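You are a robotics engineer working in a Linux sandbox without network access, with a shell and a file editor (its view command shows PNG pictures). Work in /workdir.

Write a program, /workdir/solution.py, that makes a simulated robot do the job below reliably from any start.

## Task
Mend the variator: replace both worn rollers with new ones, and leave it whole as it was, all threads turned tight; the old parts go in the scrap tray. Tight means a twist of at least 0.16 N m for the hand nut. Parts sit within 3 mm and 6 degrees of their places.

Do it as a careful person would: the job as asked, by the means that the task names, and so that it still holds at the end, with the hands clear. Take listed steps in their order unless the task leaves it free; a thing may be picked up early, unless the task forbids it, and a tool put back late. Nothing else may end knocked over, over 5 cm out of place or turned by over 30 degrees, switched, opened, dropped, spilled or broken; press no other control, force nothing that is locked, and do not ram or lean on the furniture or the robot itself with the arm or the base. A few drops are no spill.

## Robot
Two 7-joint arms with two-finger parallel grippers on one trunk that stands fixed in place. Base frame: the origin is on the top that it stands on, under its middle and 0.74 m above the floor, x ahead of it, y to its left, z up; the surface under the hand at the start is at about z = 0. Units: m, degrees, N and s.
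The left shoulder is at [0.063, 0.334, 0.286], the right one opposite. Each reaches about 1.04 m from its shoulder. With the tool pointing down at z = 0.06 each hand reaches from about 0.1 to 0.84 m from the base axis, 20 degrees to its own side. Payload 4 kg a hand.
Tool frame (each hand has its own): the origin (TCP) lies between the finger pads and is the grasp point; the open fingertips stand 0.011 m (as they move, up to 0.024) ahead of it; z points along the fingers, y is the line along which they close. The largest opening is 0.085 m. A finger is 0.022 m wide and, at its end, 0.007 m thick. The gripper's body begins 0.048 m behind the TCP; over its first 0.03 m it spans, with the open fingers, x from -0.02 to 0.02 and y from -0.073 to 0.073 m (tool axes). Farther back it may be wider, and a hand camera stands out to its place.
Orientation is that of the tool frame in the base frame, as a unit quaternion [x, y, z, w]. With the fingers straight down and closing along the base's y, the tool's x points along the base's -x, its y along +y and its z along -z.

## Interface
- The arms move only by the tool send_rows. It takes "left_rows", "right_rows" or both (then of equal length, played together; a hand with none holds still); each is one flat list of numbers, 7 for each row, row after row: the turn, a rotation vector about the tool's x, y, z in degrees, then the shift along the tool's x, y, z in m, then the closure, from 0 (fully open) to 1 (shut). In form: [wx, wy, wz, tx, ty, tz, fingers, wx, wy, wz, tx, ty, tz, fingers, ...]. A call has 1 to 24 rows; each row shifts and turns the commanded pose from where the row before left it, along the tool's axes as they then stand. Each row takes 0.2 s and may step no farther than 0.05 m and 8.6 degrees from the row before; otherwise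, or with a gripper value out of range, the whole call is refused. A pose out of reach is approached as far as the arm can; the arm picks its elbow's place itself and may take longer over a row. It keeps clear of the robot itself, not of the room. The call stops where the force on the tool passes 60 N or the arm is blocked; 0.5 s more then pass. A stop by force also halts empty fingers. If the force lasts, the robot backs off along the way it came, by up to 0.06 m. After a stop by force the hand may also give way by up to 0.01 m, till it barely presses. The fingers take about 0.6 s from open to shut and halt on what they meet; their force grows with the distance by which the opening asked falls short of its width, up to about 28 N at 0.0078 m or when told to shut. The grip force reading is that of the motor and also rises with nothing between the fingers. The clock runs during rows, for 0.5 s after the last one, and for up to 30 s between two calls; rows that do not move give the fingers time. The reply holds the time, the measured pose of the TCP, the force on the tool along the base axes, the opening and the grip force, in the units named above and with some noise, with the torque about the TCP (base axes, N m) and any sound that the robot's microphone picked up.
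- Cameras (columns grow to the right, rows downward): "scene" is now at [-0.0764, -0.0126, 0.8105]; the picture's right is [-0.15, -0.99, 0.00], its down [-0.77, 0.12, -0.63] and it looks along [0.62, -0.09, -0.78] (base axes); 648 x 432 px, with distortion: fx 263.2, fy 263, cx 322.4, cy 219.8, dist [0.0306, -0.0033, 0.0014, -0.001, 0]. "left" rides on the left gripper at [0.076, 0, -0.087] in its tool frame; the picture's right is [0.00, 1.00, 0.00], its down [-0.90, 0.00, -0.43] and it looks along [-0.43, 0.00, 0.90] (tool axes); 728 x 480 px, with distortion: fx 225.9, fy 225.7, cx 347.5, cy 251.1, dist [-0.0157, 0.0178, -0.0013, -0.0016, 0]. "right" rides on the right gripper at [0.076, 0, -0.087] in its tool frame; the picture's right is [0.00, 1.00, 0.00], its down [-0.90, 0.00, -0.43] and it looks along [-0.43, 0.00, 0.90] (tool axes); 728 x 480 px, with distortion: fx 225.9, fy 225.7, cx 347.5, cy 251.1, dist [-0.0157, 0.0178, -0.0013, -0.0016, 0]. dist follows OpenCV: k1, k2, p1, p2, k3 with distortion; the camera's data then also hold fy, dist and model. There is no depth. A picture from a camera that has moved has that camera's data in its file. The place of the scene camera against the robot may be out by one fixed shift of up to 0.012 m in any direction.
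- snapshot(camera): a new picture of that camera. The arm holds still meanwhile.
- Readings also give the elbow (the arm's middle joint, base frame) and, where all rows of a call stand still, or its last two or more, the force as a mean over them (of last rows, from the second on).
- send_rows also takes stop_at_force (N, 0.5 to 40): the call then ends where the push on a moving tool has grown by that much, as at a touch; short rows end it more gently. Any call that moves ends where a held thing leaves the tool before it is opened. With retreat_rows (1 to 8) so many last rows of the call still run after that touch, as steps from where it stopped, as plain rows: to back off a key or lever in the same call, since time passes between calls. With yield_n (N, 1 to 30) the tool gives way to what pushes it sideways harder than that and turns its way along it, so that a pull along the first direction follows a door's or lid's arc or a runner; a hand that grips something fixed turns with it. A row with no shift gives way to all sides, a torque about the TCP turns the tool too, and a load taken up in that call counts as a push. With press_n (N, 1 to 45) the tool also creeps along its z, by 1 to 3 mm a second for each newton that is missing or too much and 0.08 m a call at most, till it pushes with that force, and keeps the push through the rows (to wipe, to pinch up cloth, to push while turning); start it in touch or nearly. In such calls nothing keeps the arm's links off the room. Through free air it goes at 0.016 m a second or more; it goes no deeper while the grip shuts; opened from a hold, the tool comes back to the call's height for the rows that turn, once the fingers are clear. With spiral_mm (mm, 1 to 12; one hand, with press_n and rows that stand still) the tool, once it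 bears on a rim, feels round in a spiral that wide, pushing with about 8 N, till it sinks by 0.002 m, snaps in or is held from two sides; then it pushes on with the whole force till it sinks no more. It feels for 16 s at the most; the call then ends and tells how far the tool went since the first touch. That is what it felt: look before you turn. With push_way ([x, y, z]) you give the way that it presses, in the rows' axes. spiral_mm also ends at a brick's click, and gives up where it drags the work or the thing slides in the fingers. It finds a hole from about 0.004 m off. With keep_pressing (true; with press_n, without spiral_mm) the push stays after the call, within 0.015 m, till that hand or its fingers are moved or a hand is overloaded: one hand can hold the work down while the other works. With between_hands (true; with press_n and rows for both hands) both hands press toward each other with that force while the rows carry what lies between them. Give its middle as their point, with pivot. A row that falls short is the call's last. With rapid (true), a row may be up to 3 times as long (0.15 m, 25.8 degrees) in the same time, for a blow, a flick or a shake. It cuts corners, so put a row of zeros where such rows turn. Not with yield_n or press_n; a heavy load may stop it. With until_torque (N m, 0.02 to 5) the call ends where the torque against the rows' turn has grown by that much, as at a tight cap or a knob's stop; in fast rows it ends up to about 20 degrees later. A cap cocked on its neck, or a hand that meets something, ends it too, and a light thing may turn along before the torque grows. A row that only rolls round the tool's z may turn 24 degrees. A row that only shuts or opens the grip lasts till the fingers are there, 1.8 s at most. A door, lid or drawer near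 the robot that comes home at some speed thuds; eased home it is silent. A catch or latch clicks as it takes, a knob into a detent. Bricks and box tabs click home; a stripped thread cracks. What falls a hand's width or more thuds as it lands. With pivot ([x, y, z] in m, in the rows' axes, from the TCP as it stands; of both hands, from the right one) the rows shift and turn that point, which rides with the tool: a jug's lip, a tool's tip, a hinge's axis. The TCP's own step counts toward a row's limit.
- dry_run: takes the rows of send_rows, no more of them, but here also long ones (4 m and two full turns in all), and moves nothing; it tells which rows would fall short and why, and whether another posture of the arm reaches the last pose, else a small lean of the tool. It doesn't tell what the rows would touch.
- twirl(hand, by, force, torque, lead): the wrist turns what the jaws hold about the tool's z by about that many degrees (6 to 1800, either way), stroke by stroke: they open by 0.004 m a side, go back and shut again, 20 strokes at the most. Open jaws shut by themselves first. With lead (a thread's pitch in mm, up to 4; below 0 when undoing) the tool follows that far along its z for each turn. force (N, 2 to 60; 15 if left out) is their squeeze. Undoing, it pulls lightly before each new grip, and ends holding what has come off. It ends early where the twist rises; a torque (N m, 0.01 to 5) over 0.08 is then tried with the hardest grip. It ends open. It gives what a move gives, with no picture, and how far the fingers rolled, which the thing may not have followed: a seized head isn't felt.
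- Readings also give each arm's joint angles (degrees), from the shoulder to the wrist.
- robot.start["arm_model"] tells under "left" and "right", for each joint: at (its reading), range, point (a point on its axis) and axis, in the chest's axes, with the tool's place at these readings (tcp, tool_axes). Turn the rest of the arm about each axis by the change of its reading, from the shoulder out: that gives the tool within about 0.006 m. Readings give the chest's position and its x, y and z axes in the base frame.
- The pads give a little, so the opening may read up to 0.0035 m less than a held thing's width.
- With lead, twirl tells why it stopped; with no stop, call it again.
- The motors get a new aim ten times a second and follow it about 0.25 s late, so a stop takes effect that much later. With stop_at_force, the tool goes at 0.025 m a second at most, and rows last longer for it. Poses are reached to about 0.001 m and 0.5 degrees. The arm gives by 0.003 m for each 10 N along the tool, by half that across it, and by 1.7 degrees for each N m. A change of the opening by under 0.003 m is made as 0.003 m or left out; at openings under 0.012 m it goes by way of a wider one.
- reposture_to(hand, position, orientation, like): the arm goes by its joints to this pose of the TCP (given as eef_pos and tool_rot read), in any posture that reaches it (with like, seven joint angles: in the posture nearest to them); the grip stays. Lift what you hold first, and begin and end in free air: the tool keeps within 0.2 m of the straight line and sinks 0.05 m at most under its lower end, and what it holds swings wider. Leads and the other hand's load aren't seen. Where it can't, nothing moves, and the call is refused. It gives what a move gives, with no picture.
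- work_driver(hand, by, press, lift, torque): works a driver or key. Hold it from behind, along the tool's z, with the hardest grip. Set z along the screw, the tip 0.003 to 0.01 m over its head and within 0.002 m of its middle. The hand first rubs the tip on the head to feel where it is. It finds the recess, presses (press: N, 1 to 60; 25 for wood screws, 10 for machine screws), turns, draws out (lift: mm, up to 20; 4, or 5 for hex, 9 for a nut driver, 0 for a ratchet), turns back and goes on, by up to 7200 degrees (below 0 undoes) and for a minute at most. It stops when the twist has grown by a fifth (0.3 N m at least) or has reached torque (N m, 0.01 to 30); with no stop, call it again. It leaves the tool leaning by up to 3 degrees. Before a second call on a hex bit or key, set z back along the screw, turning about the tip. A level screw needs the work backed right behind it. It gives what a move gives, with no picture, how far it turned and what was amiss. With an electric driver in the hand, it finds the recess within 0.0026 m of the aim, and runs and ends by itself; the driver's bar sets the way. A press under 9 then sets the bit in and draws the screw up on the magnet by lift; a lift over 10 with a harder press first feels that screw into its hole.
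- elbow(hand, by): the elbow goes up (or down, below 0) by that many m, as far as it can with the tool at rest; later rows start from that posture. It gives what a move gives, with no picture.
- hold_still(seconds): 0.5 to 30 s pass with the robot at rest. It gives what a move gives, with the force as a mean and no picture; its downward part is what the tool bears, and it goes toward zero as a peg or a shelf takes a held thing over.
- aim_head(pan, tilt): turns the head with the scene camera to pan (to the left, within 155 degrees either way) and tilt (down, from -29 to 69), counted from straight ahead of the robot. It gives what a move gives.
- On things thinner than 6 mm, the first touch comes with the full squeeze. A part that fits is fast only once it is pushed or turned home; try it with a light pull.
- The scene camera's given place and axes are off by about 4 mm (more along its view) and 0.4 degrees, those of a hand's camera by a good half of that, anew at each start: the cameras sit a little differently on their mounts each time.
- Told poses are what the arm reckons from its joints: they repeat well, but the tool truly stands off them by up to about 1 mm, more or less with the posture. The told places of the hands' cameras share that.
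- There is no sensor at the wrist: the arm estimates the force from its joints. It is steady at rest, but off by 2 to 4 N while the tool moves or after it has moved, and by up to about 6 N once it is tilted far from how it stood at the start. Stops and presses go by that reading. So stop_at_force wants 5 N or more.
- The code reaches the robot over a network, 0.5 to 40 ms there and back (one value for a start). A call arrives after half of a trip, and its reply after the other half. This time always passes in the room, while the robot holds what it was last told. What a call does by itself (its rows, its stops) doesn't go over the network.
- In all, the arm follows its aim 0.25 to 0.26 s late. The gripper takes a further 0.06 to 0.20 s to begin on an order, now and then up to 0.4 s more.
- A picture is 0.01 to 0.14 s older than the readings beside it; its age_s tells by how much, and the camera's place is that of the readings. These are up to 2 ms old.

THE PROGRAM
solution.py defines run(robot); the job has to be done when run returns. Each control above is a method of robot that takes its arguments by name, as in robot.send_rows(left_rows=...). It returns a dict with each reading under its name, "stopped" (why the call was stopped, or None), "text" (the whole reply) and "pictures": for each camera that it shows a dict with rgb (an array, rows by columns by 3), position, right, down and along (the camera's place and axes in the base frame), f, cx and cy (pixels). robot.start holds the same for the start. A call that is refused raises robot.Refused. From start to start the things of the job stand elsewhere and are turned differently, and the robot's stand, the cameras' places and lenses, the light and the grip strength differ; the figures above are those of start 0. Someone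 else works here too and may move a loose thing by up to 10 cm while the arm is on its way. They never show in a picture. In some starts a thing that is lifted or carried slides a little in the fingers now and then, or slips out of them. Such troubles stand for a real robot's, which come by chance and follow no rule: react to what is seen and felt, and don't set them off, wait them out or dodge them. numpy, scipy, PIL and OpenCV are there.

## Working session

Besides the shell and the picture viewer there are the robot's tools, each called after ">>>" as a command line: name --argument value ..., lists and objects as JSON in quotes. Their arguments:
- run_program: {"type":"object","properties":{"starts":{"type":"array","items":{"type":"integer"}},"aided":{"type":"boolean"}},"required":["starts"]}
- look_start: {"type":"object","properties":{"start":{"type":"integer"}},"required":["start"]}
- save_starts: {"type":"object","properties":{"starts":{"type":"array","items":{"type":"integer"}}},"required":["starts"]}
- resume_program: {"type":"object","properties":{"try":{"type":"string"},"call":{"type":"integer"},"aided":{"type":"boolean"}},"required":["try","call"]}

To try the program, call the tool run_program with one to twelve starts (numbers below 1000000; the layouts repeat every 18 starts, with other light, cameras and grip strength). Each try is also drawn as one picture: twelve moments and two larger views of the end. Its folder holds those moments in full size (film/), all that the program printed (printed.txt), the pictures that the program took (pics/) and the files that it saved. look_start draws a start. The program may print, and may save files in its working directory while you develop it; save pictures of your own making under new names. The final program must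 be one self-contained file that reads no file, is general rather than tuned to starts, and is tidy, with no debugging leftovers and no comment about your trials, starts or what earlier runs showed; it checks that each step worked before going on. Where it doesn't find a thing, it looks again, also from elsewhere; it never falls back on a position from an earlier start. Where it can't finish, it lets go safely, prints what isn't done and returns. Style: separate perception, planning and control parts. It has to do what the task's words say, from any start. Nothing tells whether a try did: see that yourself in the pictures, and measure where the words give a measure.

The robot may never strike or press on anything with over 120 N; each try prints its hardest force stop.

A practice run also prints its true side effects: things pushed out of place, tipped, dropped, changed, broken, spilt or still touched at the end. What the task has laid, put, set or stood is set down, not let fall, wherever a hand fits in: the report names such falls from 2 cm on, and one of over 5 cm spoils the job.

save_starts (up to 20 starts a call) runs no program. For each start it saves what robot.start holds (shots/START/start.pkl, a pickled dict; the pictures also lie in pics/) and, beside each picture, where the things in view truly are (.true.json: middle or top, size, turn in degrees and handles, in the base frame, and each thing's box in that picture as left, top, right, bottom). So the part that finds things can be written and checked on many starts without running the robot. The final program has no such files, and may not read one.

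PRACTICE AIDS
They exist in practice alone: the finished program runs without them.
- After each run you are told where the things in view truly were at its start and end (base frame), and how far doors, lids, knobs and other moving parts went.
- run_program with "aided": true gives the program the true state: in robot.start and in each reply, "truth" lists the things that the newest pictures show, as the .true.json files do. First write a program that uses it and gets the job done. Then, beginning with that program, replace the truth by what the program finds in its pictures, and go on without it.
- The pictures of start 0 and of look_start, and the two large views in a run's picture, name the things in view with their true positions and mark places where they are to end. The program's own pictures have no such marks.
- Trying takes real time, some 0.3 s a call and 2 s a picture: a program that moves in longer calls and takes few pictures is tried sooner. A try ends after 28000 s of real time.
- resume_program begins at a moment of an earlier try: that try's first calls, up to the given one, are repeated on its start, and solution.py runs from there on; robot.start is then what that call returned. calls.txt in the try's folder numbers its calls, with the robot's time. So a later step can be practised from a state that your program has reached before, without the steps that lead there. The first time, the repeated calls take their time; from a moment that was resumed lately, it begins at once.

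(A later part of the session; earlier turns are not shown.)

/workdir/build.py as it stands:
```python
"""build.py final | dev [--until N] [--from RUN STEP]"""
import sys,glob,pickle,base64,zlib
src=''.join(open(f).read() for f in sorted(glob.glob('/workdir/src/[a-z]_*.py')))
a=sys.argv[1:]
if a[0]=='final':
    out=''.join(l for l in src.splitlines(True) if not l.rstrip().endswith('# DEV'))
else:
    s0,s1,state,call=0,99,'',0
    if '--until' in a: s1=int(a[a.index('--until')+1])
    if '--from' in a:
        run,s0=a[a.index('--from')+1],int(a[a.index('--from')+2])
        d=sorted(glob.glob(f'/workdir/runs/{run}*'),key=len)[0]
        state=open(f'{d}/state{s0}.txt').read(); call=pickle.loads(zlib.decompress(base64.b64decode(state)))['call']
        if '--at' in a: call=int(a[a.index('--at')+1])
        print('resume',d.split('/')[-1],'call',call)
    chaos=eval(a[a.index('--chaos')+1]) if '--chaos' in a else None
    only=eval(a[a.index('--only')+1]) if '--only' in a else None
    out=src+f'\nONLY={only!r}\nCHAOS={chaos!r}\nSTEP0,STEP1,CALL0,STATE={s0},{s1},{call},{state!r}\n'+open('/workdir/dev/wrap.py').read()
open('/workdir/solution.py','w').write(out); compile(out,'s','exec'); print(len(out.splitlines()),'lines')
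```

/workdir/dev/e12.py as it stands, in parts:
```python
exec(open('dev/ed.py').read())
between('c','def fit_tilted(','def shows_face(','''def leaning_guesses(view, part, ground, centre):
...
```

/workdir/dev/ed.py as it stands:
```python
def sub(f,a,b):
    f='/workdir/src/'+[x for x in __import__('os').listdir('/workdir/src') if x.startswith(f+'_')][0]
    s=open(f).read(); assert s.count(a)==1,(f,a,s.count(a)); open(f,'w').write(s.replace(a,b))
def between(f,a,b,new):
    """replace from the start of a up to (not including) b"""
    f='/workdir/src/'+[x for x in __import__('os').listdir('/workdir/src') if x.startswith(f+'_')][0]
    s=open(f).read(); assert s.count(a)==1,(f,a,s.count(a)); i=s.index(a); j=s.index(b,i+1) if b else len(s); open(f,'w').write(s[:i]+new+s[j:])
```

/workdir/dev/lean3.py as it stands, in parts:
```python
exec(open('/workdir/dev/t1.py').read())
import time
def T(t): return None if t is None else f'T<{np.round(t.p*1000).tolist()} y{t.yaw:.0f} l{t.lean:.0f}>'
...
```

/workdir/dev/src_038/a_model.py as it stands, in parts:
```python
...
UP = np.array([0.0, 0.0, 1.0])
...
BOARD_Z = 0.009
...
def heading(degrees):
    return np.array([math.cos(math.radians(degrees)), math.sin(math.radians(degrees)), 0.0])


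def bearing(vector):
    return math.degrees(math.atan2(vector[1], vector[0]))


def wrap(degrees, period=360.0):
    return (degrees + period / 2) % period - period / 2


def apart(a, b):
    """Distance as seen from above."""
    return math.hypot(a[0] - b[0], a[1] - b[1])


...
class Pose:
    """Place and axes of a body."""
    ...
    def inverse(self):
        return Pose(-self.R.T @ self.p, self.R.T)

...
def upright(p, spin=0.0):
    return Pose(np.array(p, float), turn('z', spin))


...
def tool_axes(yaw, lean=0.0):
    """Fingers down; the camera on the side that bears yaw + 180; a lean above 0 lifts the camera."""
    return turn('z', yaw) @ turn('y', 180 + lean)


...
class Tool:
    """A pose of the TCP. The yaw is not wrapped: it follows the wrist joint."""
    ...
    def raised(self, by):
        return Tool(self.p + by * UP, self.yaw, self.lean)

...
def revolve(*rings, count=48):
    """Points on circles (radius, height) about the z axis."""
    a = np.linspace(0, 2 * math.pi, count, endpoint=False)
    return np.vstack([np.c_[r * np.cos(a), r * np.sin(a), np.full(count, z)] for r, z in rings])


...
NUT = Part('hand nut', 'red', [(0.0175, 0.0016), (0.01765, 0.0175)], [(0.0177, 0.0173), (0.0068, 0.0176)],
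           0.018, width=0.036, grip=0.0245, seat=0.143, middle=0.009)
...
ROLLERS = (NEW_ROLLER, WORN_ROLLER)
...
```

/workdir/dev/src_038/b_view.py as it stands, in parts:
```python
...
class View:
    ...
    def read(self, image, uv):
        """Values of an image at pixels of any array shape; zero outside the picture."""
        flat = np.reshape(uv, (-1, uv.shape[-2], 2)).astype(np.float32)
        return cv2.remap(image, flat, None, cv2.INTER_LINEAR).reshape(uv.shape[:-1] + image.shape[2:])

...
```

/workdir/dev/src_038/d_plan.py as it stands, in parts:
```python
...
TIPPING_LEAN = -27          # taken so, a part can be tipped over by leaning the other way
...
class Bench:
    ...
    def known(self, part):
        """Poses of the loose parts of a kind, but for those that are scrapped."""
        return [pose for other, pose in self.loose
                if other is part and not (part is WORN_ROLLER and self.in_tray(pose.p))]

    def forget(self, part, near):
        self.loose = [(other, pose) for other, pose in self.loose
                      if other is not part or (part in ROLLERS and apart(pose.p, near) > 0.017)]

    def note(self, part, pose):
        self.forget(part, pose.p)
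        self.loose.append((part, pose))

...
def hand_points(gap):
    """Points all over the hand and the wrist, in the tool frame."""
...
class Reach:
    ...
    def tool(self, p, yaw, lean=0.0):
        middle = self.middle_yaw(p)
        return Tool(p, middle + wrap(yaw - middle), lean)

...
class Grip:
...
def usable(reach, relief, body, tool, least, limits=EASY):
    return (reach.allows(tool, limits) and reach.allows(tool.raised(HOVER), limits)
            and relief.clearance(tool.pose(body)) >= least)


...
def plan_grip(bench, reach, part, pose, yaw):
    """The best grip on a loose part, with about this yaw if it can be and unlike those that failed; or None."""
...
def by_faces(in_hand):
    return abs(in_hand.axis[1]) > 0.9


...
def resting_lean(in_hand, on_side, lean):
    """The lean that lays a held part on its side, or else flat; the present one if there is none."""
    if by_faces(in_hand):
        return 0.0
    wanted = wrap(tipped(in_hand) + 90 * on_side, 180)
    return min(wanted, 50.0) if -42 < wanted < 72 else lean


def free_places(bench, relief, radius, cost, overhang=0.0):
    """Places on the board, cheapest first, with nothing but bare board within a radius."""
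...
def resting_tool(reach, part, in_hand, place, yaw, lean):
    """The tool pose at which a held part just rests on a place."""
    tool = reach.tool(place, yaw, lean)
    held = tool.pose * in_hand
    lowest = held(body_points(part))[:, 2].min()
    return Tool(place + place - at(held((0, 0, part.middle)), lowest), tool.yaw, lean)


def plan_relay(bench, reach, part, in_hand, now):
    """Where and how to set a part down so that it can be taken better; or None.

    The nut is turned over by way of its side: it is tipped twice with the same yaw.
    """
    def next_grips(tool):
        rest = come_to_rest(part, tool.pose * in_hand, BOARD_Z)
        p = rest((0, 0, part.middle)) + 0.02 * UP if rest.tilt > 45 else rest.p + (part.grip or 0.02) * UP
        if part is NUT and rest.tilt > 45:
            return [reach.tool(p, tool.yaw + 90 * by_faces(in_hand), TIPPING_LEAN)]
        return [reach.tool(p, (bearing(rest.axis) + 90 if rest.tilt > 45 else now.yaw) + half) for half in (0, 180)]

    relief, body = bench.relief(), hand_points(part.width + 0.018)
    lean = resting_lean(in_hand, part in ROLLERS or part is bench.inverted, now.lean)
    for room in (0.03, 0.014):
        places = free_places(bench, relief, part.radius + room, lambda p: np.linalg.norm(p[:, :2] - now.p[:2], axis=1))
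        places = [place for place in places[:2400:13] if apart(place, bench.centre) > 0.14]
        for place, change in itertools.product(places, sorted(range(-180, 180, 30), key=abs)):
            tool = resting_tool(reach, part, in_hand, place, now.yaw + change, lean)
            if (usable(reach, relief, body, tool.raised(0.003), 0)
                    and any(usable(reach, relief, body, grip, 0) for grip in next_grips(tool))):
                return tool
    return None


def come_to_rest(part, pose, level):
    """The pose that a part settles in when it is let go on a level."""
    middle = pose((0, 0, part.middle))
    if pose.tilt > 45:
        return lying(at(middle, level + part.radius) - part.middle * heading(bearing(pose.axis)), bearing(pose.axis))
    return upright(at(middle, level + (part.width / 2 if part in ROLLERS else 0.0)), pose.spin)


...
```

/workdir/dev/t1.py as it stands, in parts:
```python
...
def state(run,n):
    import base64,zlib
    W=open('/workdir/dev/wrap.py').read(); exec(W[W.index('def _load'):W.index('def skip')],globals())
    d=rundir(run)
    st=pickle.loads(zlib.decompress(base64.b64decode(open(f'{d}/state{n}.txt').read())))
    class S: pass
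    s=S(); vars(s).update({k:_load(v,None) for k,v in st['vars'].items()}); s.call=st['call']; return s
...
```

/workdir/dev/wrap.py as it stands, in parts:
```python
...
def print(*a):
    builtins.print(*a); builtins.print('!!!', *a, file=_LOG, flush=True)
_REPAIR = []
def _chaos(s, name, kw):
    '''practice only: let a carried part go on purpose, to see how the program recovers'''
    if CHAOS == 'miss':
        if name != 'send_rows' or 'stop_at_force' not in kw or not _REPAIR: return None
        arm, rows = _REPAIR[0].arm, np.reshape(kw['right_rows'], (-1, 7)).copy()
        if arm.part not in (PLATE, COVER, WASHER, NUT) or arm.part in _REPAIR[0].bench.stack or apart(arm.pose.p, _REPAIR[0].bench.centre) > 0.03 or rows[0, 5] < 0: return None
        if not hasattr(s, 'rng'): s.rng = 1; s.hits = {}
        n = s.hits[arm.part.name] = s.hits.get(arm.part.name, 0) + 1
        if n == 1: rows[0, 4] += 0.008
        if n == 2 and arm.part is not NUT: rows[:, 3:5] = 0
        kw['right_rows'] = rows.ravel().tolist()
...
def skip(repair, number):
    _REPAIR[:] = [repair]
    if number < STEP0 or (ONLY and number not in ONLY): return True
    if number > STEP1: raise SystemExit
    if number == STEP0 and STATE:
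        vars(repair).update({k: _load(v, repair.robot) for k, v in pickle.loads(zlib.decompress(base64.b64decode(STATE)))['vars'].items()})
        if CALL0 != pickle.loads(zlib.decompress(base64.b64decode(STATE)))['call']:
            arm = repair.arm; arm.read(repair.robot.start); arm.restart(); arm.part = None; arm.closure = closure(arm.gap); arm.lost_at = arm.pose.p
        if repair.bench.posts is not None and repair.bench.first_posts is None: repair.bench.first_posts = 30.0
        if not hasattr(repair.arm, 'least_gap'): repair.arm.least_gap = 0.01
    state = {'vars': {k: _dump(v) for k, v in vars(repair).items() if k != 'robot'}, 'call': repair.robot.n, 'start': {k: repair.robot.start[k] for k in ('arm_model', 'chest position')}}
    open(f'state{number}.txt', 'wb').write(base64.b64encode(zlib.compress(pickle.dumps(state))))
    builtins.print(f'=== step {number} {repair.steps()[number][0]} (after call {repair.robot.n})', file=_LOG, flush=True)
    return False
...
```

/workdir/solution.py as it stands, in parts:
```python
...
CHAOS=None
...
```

```bash
cd /workdir; python - <<'EOF'
exec(open('dev/ed.py').read())
sub('d','''    relief, body = bench.relief(), hand_points(part.width + 0.018)
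    lean = resting_lean(in_hand, part in ROLLERS or part is bench.inverted, now.lean)
    for room in (0.03, 0.014):
''','''    def usable_around(grip, play):
        """Whether a grip can still be had if the part rolls away by so much."""
        shifts = revolve((play, 0), count=4 if play else 1)
        return all(usable(reach, relief, body, Tool(grip.p + shift, grip.yaw, grip.lean), 0) for shift in shifts)

    relief, body = bench.relief(), hand_points(part.width + 0.018)
    lean = resting_lean(in_hand, part in ROLLERS or part is bench.inverted, now.lean)
    for room, play in ((0.03, 0.025), (0.03, 0.0), (0.014, 0.0)):
''')
sub('d','''any(usable(reach, relief, body, grip, 0) for grip in next_grips(tool))''','''any(usable_around(grip, play) for grip in next_grips(tool))''')
EOF
cat > dev/q8.py <<'EOF'
exec(open('/workdir/dev/t1.py').read())
import time
runs=sorted(d.split('/')[-1] for d in glob.glob('/workdir/runs/03[46]_start*'))+['044_start74']
def tip(b,reach,pose,yaw):
    b.note(NUT,pose); g=plan_grip(b,reach,NUT,pose,yaw)
    if g is None: return None,None
    b.forget(NUT,pose.p); ih=g.tool.pose.inverse()*pose
    return g,plan_relay(b,reach,NUT,ih,g.tool)
bad=0;tot=0;tm=0
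for run in runs:
    s=state(run,10); b=s.bench; reach=s.reach; b.inverted=NUT; p0=b.known(NUT)[0]
    t0=time.time(); g,t=tip(b,reach,upright(p0.p),-90); tm=max(tm,time.time()-t0)
    if t is None: print(run,'none',g); continue
    rest=come_to_rest(NUT,t.pose*(g.tool.pose.inverse()*upright(p0.p)),BOARD_Z); b.inverted=None; res=''
    for d in (0,0.012,-0.012):
        pose=Pose(rest.p+d*heading(bearing(rest.axis)+90),rest.R); g2,t2=tip(b,reach,pose,t.yaw)
        ok=g2 is not None and abs(wrap(g2.tool.yaw-t.yaw))<20 and g2.tool.lean==TIPPING_LEAN and t2 is not None
        res+='+' if ok else '-'; bad+=not ok; tot+=1
    print(run[4:],res,end='; ')
print('\nbad',bad,'of',tot,'slowest',round(tm,1))
EOF
python dev/q8.py; echo OLD; sed 's#^import time#import time; exec(open("/workdir/dev/src_038/d_plan.py").read())#' dev/q8.py > dev/q8o.py; python dev/q8o.py
```

```text
start38 ---; start39 +-+; start40 ---; start41 ---; start42 +++; start43 --+; start44 +-+; start45 +-+; start46 --+; start47 ---; start48 +-+; start49 +-+; start50 ---; start51 +++; start52 +++; start53 +++; start54 ---; start55 --+; start56 +-+; start57 +-+; start58 --+; start59 ---; start60 ---; start61 +++; start74 --+; 
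bad 41 of 75 slowest 0.6
OLD
start38 ---; start39 +-+; start40 ---; start41 ---; start42 +++; start43 --+; start44 +-+; start45 +-+; start46 --+; start47 ---; start48 +-+; start49 +-+; start50 ---; start51 +++; start52 +++; start53 +++; start54 ---; start55 --+; start56 +-+; start57 +-+; start58 --+; start59 ---; start60 ---; start61 --+; start74 --+; 
bad 43 of 75 slowest 0.5
```

```bash
cd /workdir; python - <<'EOF'
s=open('dev/q8.py').read()
s=s.replace("        res+='+' if ok","        if not ok and len(sys.argv)>1 and d==0: print('\\n',run,'lay',np.round(t.p*1000),round(t.yaw),t.lean,'rest',P(rest),'grip',g2 and (np.round(g2.tool.p*1000),round(g2.tool.yaw),g2.tool.lean,round(g2.cost)),t2 is not None,end=' ')\n        res+='+' if ok")
open('dev/q8.py','w').write(s)
EOF
python dev/q8.py v | cut -c1-220
```

```text
 034_start38 lay [ 681. -125.   41.] -75 50.0 rest <[675.3, -102.0, 26.6] ax[14.8, -55.3] sp-75.0> grip (array([ 680., -118.,   42.]), -255, -27, 109) True start38 ---; start39 +-+; 
 034_start40 lay [ 662. -119.   41.] -90 50.0 rest <[661.5, -94.8, 26.6] ax[0.0, -57.3] sp-90.0> grip (array([ 662., -112.,   42.]), -270, -27, 109) True start40 ---; 
 034_start41 lay [ 639. -131.   41.] -75 50.0 rest <[632.7, -107.8, 26.6] ax[14.8, -55.3] sp-75.0> grip (array([ 637., -124.,   42.]), -255, -27, 109) True start41 ---; start42 +++; 
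 034_start43 lay [ 633. -120.   41.] -60 50.0 rest <[621.0, -99.5, 26.6] ax[28.6, -49.6] sp-60.0> grip (array([ 629., -114.,   42.]), -240, -27, 109) True start43 --+; start44 +-+; start45 +-+; 
 034_start46 lay [ 629. -122.   41.] -60 50.0 rest <[616.8, -101.5, 26.6] ax[28.6, -49.6] sp-60.0> grip (array([ 625., -116.,   42.]), -240, -27, 109) True start46 --+; 
 034_start47 lay [ 660. -121.   41.] -90 50.0 rest <[660.2, -97.3, 26.6] ax[0.0, -57.3] sp-90.0> grip (array([ 660., -114.,   42.]), -270, -27, 109) True start47 ---; start48 +-+; start49 +-+; 
 036_start50 lay [ 661. -119.   41.] -90 50.0 rest <[660.9, -95.2, 26.6] ax[-0.0, -57.3] sp-90.0> grip (array([ 661., -112.,   42.]), -270, -27, 109) True start50 ---; start51 +++; start52 +++; start53 +++; 
 036_start54 lay [ 669. -120.   41.] -90 50.0 rest <[668.7, -95.8, 26.6] ax[0.0, -57.3] sp-90.0> grip (array([ 669., -113.,   42.]), -270, -27, 109) True start54 ---; 
 036_start55 lay [ 648. -123.   41.] -60 50.0 rest <[636.3, -102.7, 26.6] ax[28.6, -49.6] sp-60.0> grip (array([ 645., -117.,   42.]), -240, -27, 109) True start55 --+; start56 +-+; start57 +-+; 
 036_start58 lay [ 647. -124.   41.] -60 50.0 rest <[635.0, -103.0, 26.6] ax[28.6, -49.6] sp-60.0> grip (array([ 643., -118.,   42.]), -240, -27, 109) True start58 --+; 
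 036_start59 lay [ 639. -130.   41.] -75 50.0 rest <[632.7, -106.9, 26.6] ax[14.8, -55.3] sp-75.0> grip (array([ 637., -123.,   42.]), -255, -27, 109) True start59 ---; 
 036_start60 lay [ 656. -130.   41.] -75 50.0 rest <[649.5, -107.1, 26.6] ax[14.8, -55.3] sp-75.0> grip (array([ 654., -123.,   42.]), -255, -27, 109) True start60 ---; start61 +++; 
 044_start74 lay [ 604. -103.   41.] -45 50.0 rest <[587.5, -86.1, 26.6] ax[40.5, -40.5] sp-45.0> grip (array([599., -98.,  42.]), -225, -27, 109) True start74 --+; 
bad 41 of 75 slowest 0.6
```

```bash
cd /workdir; python - <<'EOF'
exec(open('dev/ed.py').read())
sub('d','''        p = rest((0, 0, part.middle)) + 0.02 * UP if rest.tilt > 45 else rest.p + (part.grip or 0.02) * UP
        if part is NUT and rest.tilt > 45:
            return [reach.tool(p, tool.yaw + 90 * by_faces(in_hand), TIPPING_LEAN)]
''','''        if part is NUT and rest.tilt > 45:
            yaw = tool.yaw + 90 * by_faces(in_hand)
            return [reach.tool(rest((0, 0, NUT.middle)) - 0.017 * tool_axes(yaw, TIPPING_LEAN)[:, 2], yaw, TIPPING_LEAN)]
        p = rest.p + (part.grip or 0.02) * UP
''')
sub('d','((0.03, 0.025), (0.03, 0.0), (0.014, 0.0))','((0.03, 0.015), (0.014, 0.015), (0.03, 0.0), (0.014, 0.0))')
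EOF
python dev/q8.py v | cut -c1-220
```

```text
start38 +++; start39 +++; start40 +++; start41 +-+; start42 +++; start43 +++; start44 +++; start45 +++; start46 +++; start47 +++; start48 +-+; start49 +++; start50 +++; start51 +++; start52 +++; start53 +++; start54 +++;

bad 4 of 72 slowest 0.9
```

```bash
cd /workdir; python dev/q8.py | fold -w 200; sed -n '/^def plan_relay/,/^def come_to_rest/p' src/d_plan.py
```

```text
start38 +++; start39 +++; start40 +++; start41 +-+; start42 +++; start43 +++; start44 +++; start45 +++; start46 +++; start47 +++; start48 +-+; start49 +++; start50 +++; start51 +++; start52 +++; start
53 +++; start54 +++; start55 +++; start56 +-+; start57 +-+; start58 +++; start59 +++; start60 +++; start61 +++; 044_start74 none Grip(tool=Tool(p=array([ 0.25, -0.05,  0.04]), yaw=np.float64(-14.99999
9999999986), lean=-27), opening=0.049999999999999996, cost=np.float64(103.75), hover=0.045)

bad 4 of 72 slowest 0.9
def plan_relay(bench, reach, part, in_hand, now):
    """Where and how to set a part down so that it can be taken better; or None.

    The nut is turned over by way of its side: it is tipped twice with the same yaw.
    """
    def next_grips(tool):
        rest = come_to_rest(part, tool.pose * in_hand, BOARD_Z)
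        if part is NUT and rest.tilt > 45:
            yaw = tool.yaw + 90 * by_faces(in_hand)
            return [reach.tool(rest((0, 0, NUT.middle)) - 0.017 * tool_axes(yaw, TIPPING_LEAN)[:, 2], yaw, TIPPING_LEAN)]
        p = rest.p + (part.grip or 0.02) * UP
        return [reach.tool(p, (bearing(rest.axis) + 90 if rest.tilt > 45 else now.yaw) + half) for half in (0, 180)]

    def usable_around(grip, play):
        """Whether a grip can still be had if the part rolls away by so much."""
        shifts = revolve((play, 0), count=4 if play else 1)
        return all(usable(reach, relief, body, Tool(grip.p + shift, grip.yaw, grip.lean), 0) for shift in shifts)

    relief, body = bench.relief(), hand_points(part.width + 0.018)
    lean = resting_lean(in_hand, part in ROLLERS or part is bench.inverted, now.lean)
    for room, play in ((0.03, 0.015), (0.014, 0.015), (0.03, 0.0), (0.014, 0.0)):
        places = free_places(bench, relief, part.radius + room, lambda p: np.linalg.norm(p[:, :2] - now.p[:2], axis=1))
        places = [place for place in places[:2400:13] if apart(place, bench.centre) > 0.14]
        for place, change in itertools.product(places, sorted(range(-180, 180, 30), key=abs)):
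            tool = resting_tool(reach, part, in_hand, place, now.yaw + change, lean)
            if (usable(reach, relief, body, tool.raised(0.003), 0)
                    and any(usable_around(grip, play) for grip in next_grips(tool))):
                return tool
    return None


def come_to_rest(part, pose, level):
```

```bash
cd /workdir; cat > dev/q9.py <<'EOF'
exec(open('/workdir/dev/t1.py').read())
for run in ('044_start74','034_start41','036_start59'):
    s=state(run,10); b=s.bench; reach=s.reach; b.inverted=NUT; p0=upright(b.known(NUT)[0].p)
    g=plan_grip(b,reach,NUT,p0,-90); b.forget(NUT,p0.p); ih=g.tool.pose.inverse()*p0
    relief,body=b.relief(),hand_points(NUT.width+0.018)
    places=free_places(b,relief,NUT.radius+0.014,lambda p:np.linalg.norm(p[:,:2]-g.tool.p[:2],axis=1))
    out=[]
    for i in range(0,len(places),5):
        place=places[i]
        if apart(place,b.centre)<0.14: continue
        for yaw in range(-360,0,15):
            t=resting_tool(reach,NUT,ih,place,yaw,50)
            if not usable(reach,relief,body,t.raised(0.003),0): continue
            rest=come_to_rest(NUT,t.pose*ih,BOARD_Z)
            n=reach.tool(rest((0,0,NUT.middle))-0.017*tool_axes(t.yaw,-27)[:,2],t.yaw,-27)
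            if usable(reach,relief,body,n,0): out.append((i,*np.round(place[:2]*1000).astype(int),round(t.yaw)))
    print(run,len(places),len(out),[tuple(map(int,o)) for o in out[::max(1,len(out)//14)]])
EOF
python dev/q9.py
```

```text
044_start74 1947 1 [(1940, 696, -146, -75)]
034_start41 1996 33 [(85, 527, -80, -30), (145, 515, -86, -30), (185, 503, -80, -30), (235, 575, -116, -45), (420, 629, -122, -90), (420, 629, -122, -60), (435, 635, -122, -75), (450, 635, -128, -90), (450, 635, -128, -60), (465, 629, -140, -75), (470, 647, -122, -90), (480, 635, -140, -75), (495, 647, -134, -90), (510, 635, -152, -75), (530, 629, -164, -90), (530, 629, -164, -60), (640, 689, -164, -75)]
036_start59 1990 33 [(85, 527, -80, -30), (140, 557, -104, -45), (155, 527, -98, -30), (170, 587, -98, -45), (185, 503, -80, -30), (200, 587, -104, -45), (360, 617, -116, -90), (435, 629, -128, -90), (435, 629, -128, -60), (450, 629, -134, -75), (470, 641, -128, -90), (485, 629, -146, -90), (485, 629, -146, -60), (495, 635, -146, -75), (510, 647, -140, -90), (515, 629, -158, -90), (515, 629, -158, -60)]
```

```bash
cd /workdir; python - <<'EOF'
exec(open('dev/ed.py').read())
sub('d','''            return [reach.tool(rest((0, 0, NUT.middle)) - 0.017 * tool_axes(yaw, TIPPING_LEAN)[:, 2], yaw, TIPPING_LEAN)]
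''','''            ahead = tool_axes(yaw, TIPPING_LEAN)[:, 2]
            return [reach.tool(rest((0, 0, NUT.middle)) - 0.017 * ahead, yaw, TIPPING_LEAN)]
''')
s=open('dev/wrap.py').read()
if 'INVERT' not in s:
    s=s.replace("        if not hasattr(repair.arm, 'least_gap')","        if CHAOS == 'INVERT': repair.bench.inverted = NUT\n        if not hasattr(repair.arm, 'least_gap')").replace("def _chaos(s, name, kw):\n","def _chaos(s, name, kw):\n    if CHAOS == 'INVERT': return None\n")
    open('dev/wrap.py','w').write(s)
EOF
grep -L '!!! Trying' runs/036_start*/log.txt runs/034_start*/log.txt | cut -d/ -f2 | tr '\n' ' '; python build.py dev --from 036_start59 10 --chaos "'INVERT'"
```

```text
036_start51 036_start52 036_start55 036_start57 034_start38 034_start40 034_start41 034_start42 034_start43 034_start44 034_start45 034_start49 resume 036_start59 call 191
2356 lines
```

```bash
cd /workdir; python build.py dev --from 034_start41 10 --chaos "'INVERT'"
```

```text
resume 034_start41 call 168
2356 lines
```

>>> resume_program --try "034_start41" --call 168 --aided false

```text
start 41: the program ran to its end; ended at 569 s after 140 calls; force stops 0; side effects: none; picture: runs/045_start41/film.png
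truly, at the start (base frame, m): fan pulley middle [0.47, -0.23, 0.053], turned 0.0 degrees; sliding pulley middle [0.47, -0.23, 0.089], turned 0.0 degrees; variator roller middle [0.586, -0.158, 0.02], turned -70.0 degrees; variator roller middle [0.665, -0.305, 0.02], turned 44.0 degrees; dust cover middle [0.47, -0.23, 0.116], turned 0.0 degrees; clamp washer middle [0.47, -0.23, 0.14], turned 0.0 degrees; hand nut middle [0.47, -0.23, 0.152], turned 0.0 degrees; scrap top [0.74, -0.08, 0.013], turned 0.0 degrees; variator leaflet middle [0.538, 0.154, 0.133], turned -1.0 degrees; variator stand middle [0.47, -0.23, 0.082], turned 0.0 degrees
truly, at the end (base frame, m): fan pulley middle [0.471, -0.229, 0.053], turned 0.0 degrees; sliding pulley middle [0.471, -0.229, 0.089], turned 0.0 degrees; variator roller middle [0.49, -0.196, 0.094], turned 60.0 degrees; variator roller middle [0.452, -0.262, 0.094], turned 60.0 degrees; dust cover middle [0.471, -0.229, 0.116], turned 0.0 degrees; clamp washer middle [0.47, -0.229, 0.14], turned -1.0 degrees; hand nut middle [0.471, -0.23, 0.152], turned 31.0 degrees; worn roller middle [0.722, -0.097, 0.025], turned 0.0 degrees; worn roller middle [0.766, -0.08, 0.024], turned -180.0 degrees; scrap top [0.741, -0.08, 0.013], turned 0.0 degrees; scrap tray middle [0.741, -0.08, 0.024], turned 0.0 degrees; variator leaflet middle [0.538, 0.154, 0.133], turned -1.0 degrees; variator board middle [0.47, -0.155, 0.011], turned 0.0 degrees; variator stand middle [0.471, -0.23, 0.082], turned 0.0 degrees
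Trying again: the thread did not take.
Trying again: the hand nut met no thread and seems to be upside down.
The variator is mended.
```

```bash
cd /workdir; grep -E "T hand nut|!!!|=== step|nut touch|pick hand|lay hand|hold hand|tighten|slipped|left the|heard" runs/045_start41/log.txt | cut -c1-190; awk '/nut touch/{c++} c==1' runs/045_start41/log.txt | head -8 | cut -c1-200
```

```text
=== step 10 screw the hand nut tight (after call 168)
    pick hand nut <[562.8, -56.9, 9.0] ax[0.0, -0.0] sp-83.7> G(T<[554.3, -54.7, 35.2] y-15.0 l-27.0> cost=104)
    pick hand nut <[565.5, -55.7, 9.0] ax[0.0, 0.0] sp0.0> G(T<[557.0, -53.5, 35.3] y-15.0 l-27.0> cost=104)
    lay hand nut T<[632.9, -155.0, 41.0] y-75.0 l50.0>
    pick hand nut <[626.6, -131.8, 26.6] ax[14.8, -55.3] sp-75.0> G(T<[626.9, -132.9, 42.1] y-75.0 l-27.0> cost=100)
    pick hand nut <[634.9, -154.1, 26.6] ax[-14.8, 55.3] sp106.4> G(T<[630.5, -137.8, 42.1] y-75.0 l-27.0> cost=100)
    lay hand nut T<[626.4, -105.2, 33.0] y-75.0 l50.0>
    pick hand nut <[622.5, -91.9, 9.0] ax[0.0, 0.0] sp105.2> G(T<[622.5, -91.9, 33.5] y-90.0 l0.0> cost=0)
    pick hand nut <[624.0, -90.6, 7.2] ax[-0.3, -8.7] sp-0.2> G(T<[623.9, -94.3, 31.4] y-91.7 l8.8> cost=0)
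    hold hand nut <[-0.1, 0.0, 26.5] ax[0.2, 0.0] sp88.4> -> <[-1.5, 1.5, 25.6] ax[0.3, 0.0] sp88.4>
    nut touch True [0.3, 0.6, 0.7]
!!! Trying again: the thread did not take.
    hold hand nut <[-1.5, 1.5, 25.6] ax[0.3, 0.0] sp88.4> -> <[-2.5, 0.0, 26.7] ax[3.1, 0.0] sp88.4>
    lay hand nut T<[581.0, -91.5, 35.8] y-90.0 l3.1>
    pick hand nut <[581.4, -92.5, 9.0] ax[0.0, 0.0] sp1.7> G(T<[581.4, -92.5, 33.5] y-90.0 l0.0> cost=0)
    pick hand nut <[582.8, -90.8, 6.3] ax[-0.3, -3.5] sp0.6> G(T<[582.8, -90.8, 30.8] y-90.0 l0.0> cost=0)
    hold hand nut <[-0.7, 0.0, 25.6] ax[-3.5, -0.0] sp89.3> -> <[-2.5, 0.8, 25.3] ax[-0.6, -0.0] sp89.3>
    nut touch False [-0.0, 0.3, -6.3]
!!! Trying again: the hand nut met no thread and seems to be upside down.
    hold hand nut <[-2.5, 0.8, 25.3] ax[-0.6, -0.0] sp89.3> -> <[-3.2, 1.5, 26.2] ax[0.7, -0.0] sp89.3>
    lay hand nut T<[579.5, -89.6, 35.2] y-90.0 l0.7>
    pick hand nut <[581.2, -92.8, 9.0] ax[0.0, 0.0] sp0.5> G(T<[573.6, -88.5, 35.2] y-30.0 l-27.0> cost=103)
    pick hand nut <[580.9, -90.7, 7.4] ax[-0.4, 1.2] sp1.7> G(T<[573.2, -86.1, 33.7] y-30.0 l-27.0> cost=103)
    lay hand nut T<[636.8, -154.0, 41.0] y-60.0 l50.0>
    pick hand nut <[624.5, -132.7, 26.6] ax[28.6, -49.6] sp-60.0> G(T<[625.1, -133.7, 42.1] y-60.0 l-27.0> cost=100)
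    pick hand nut <[633.9, -155.2, 26.5] ax[-29.3, 49.2] sp-55.8> G(T<[625.2, -140.7, 41.9] y-59.2 l-27.0> cost=100)
    lay hand nut T<[629.2, -104.9, 33.4] y-89.2 l50.0>
    pick hand nut <[628.4, -92.4, 9.0] ax[0.0, 0.0] sp90.6> G(T<[628.4, -92.4, 33.5] y-90.0 l0.0> cost=0)
    pick hand nut <[630.0, -94.0, 9.0] ax[-0.0, 0.0] sp-0.0> G(T<[630.0, -94.0, 33.5] y-90.0 l0.0> cost=0)
    hold hand nut <[-0.1, 0.0, 23.8] ax[-0.1, -0.0] sp90.0> -> <[-1.9, 1.0, 24.3] ax[0.0, -0.0] sp90.0>
    nut touch True [0.2, -0.4, -0.7]
    tighten [-0.04751 -0.09421 -0.003732] [-0.09206 -0.04018 -0.1329]
    tighten [0.7038 0.3811 0.3253] [0.1834 0.1275 0.1702]
    tighten [0.4779 0.7508 0.4848] [0.07303 0.07247 0.154]
=== step 11 check the whole (after call 302)
!!! The variator is mended.
    nut touch True [0.3, 0.6, 0.7]
196 345.2 send 24  [473.0, -227.2, 181.3] y-173.6 g36.0 F[-0.2, 0.2, -0.4] Tz-0.15 j-6,-10  
197 350.1 send 22  [470.9, -231.0, 180.7] y33.4 g36.0 F[1.1, 0.3, -1.0] Tz0.05 j32,-144  
198 351.6 send 5 stop_=6.0 [470.7, -231.3, 184.5] y33.5 g36.0 F[1.3, 0.5, -0.8] Tz-0.14 j32,-144  
!!! Trying again: the thread did not take.
199 352.5 send 2  [471.0, -231.7, 205.2] y33.5 g36.0 F[-0.1, 0.2, -1.4] Tz-0.26 j33,-145  
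200 354.1 send 5  [546.8, -149.5, 223.6] y53.5 g36.0 F[-0.4, -0.1, -1.1] Tz0.01 j26,-135  
201 snap 
```

```bash
cd /workdir; cp -r src dev/src_046; python build.py final; awk 'length>120' solution.py | wc -l; grep -n "[ (]log(\|DEV\|open(\|truth\|CHAOS" solution.py; diff dev/final_039.py solution.py; cp solution.py dev/final_046.py
```

```text
2182 lines
0
1268d1267
<         p = rest((0, 0, part.middle)) + 0.02 * UP if rest.tilt > 45 else rest.p + (part.grip or 0.02) * UP
1270c1269,1272
<             return [reach.tool(p, tool.yaw + 90 * by_faces(in_hand), TIPPING_LEAN)]
---
>             yaw = tool.yaw + 90 * by_faces(in_hand)
>             ahead = tool_axes(yaw, TIPPING_LEAN)[:, 2]
>             return [reach.tool(rest((0, 0, NUT.middle)) - 0.017 * ahead, yaw, TIPPING_LEAN)]
>         p = rest.p + (part.grip or 0.02) * UP
1272a1275,1279
>     def usable_around(grip, play):
>         """Whether a grip can still be had if the part rolls away by so much."""
>         shifts = revolve((play, 0), count=4 if play else 1)
>         return all(usable(reach, relief, body, Tool(grip.p + shift, grip.yaw, grip.lean), 0) for shift in shifts)
> 
1275c1282
<     for room in (0.03, 0.014):
---
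>     for room, play in ((0.03, 0.015), (0.014, 0.015), (0.03, 0.0), (0.014, 0.0)):
1281c1288
<                     and any(usable(reach, relief, body, grip, 0) for grip in next_grips(tool))):
---
>                     and any(usable_around(grip, play) for grip in next_grips(tool))):
```

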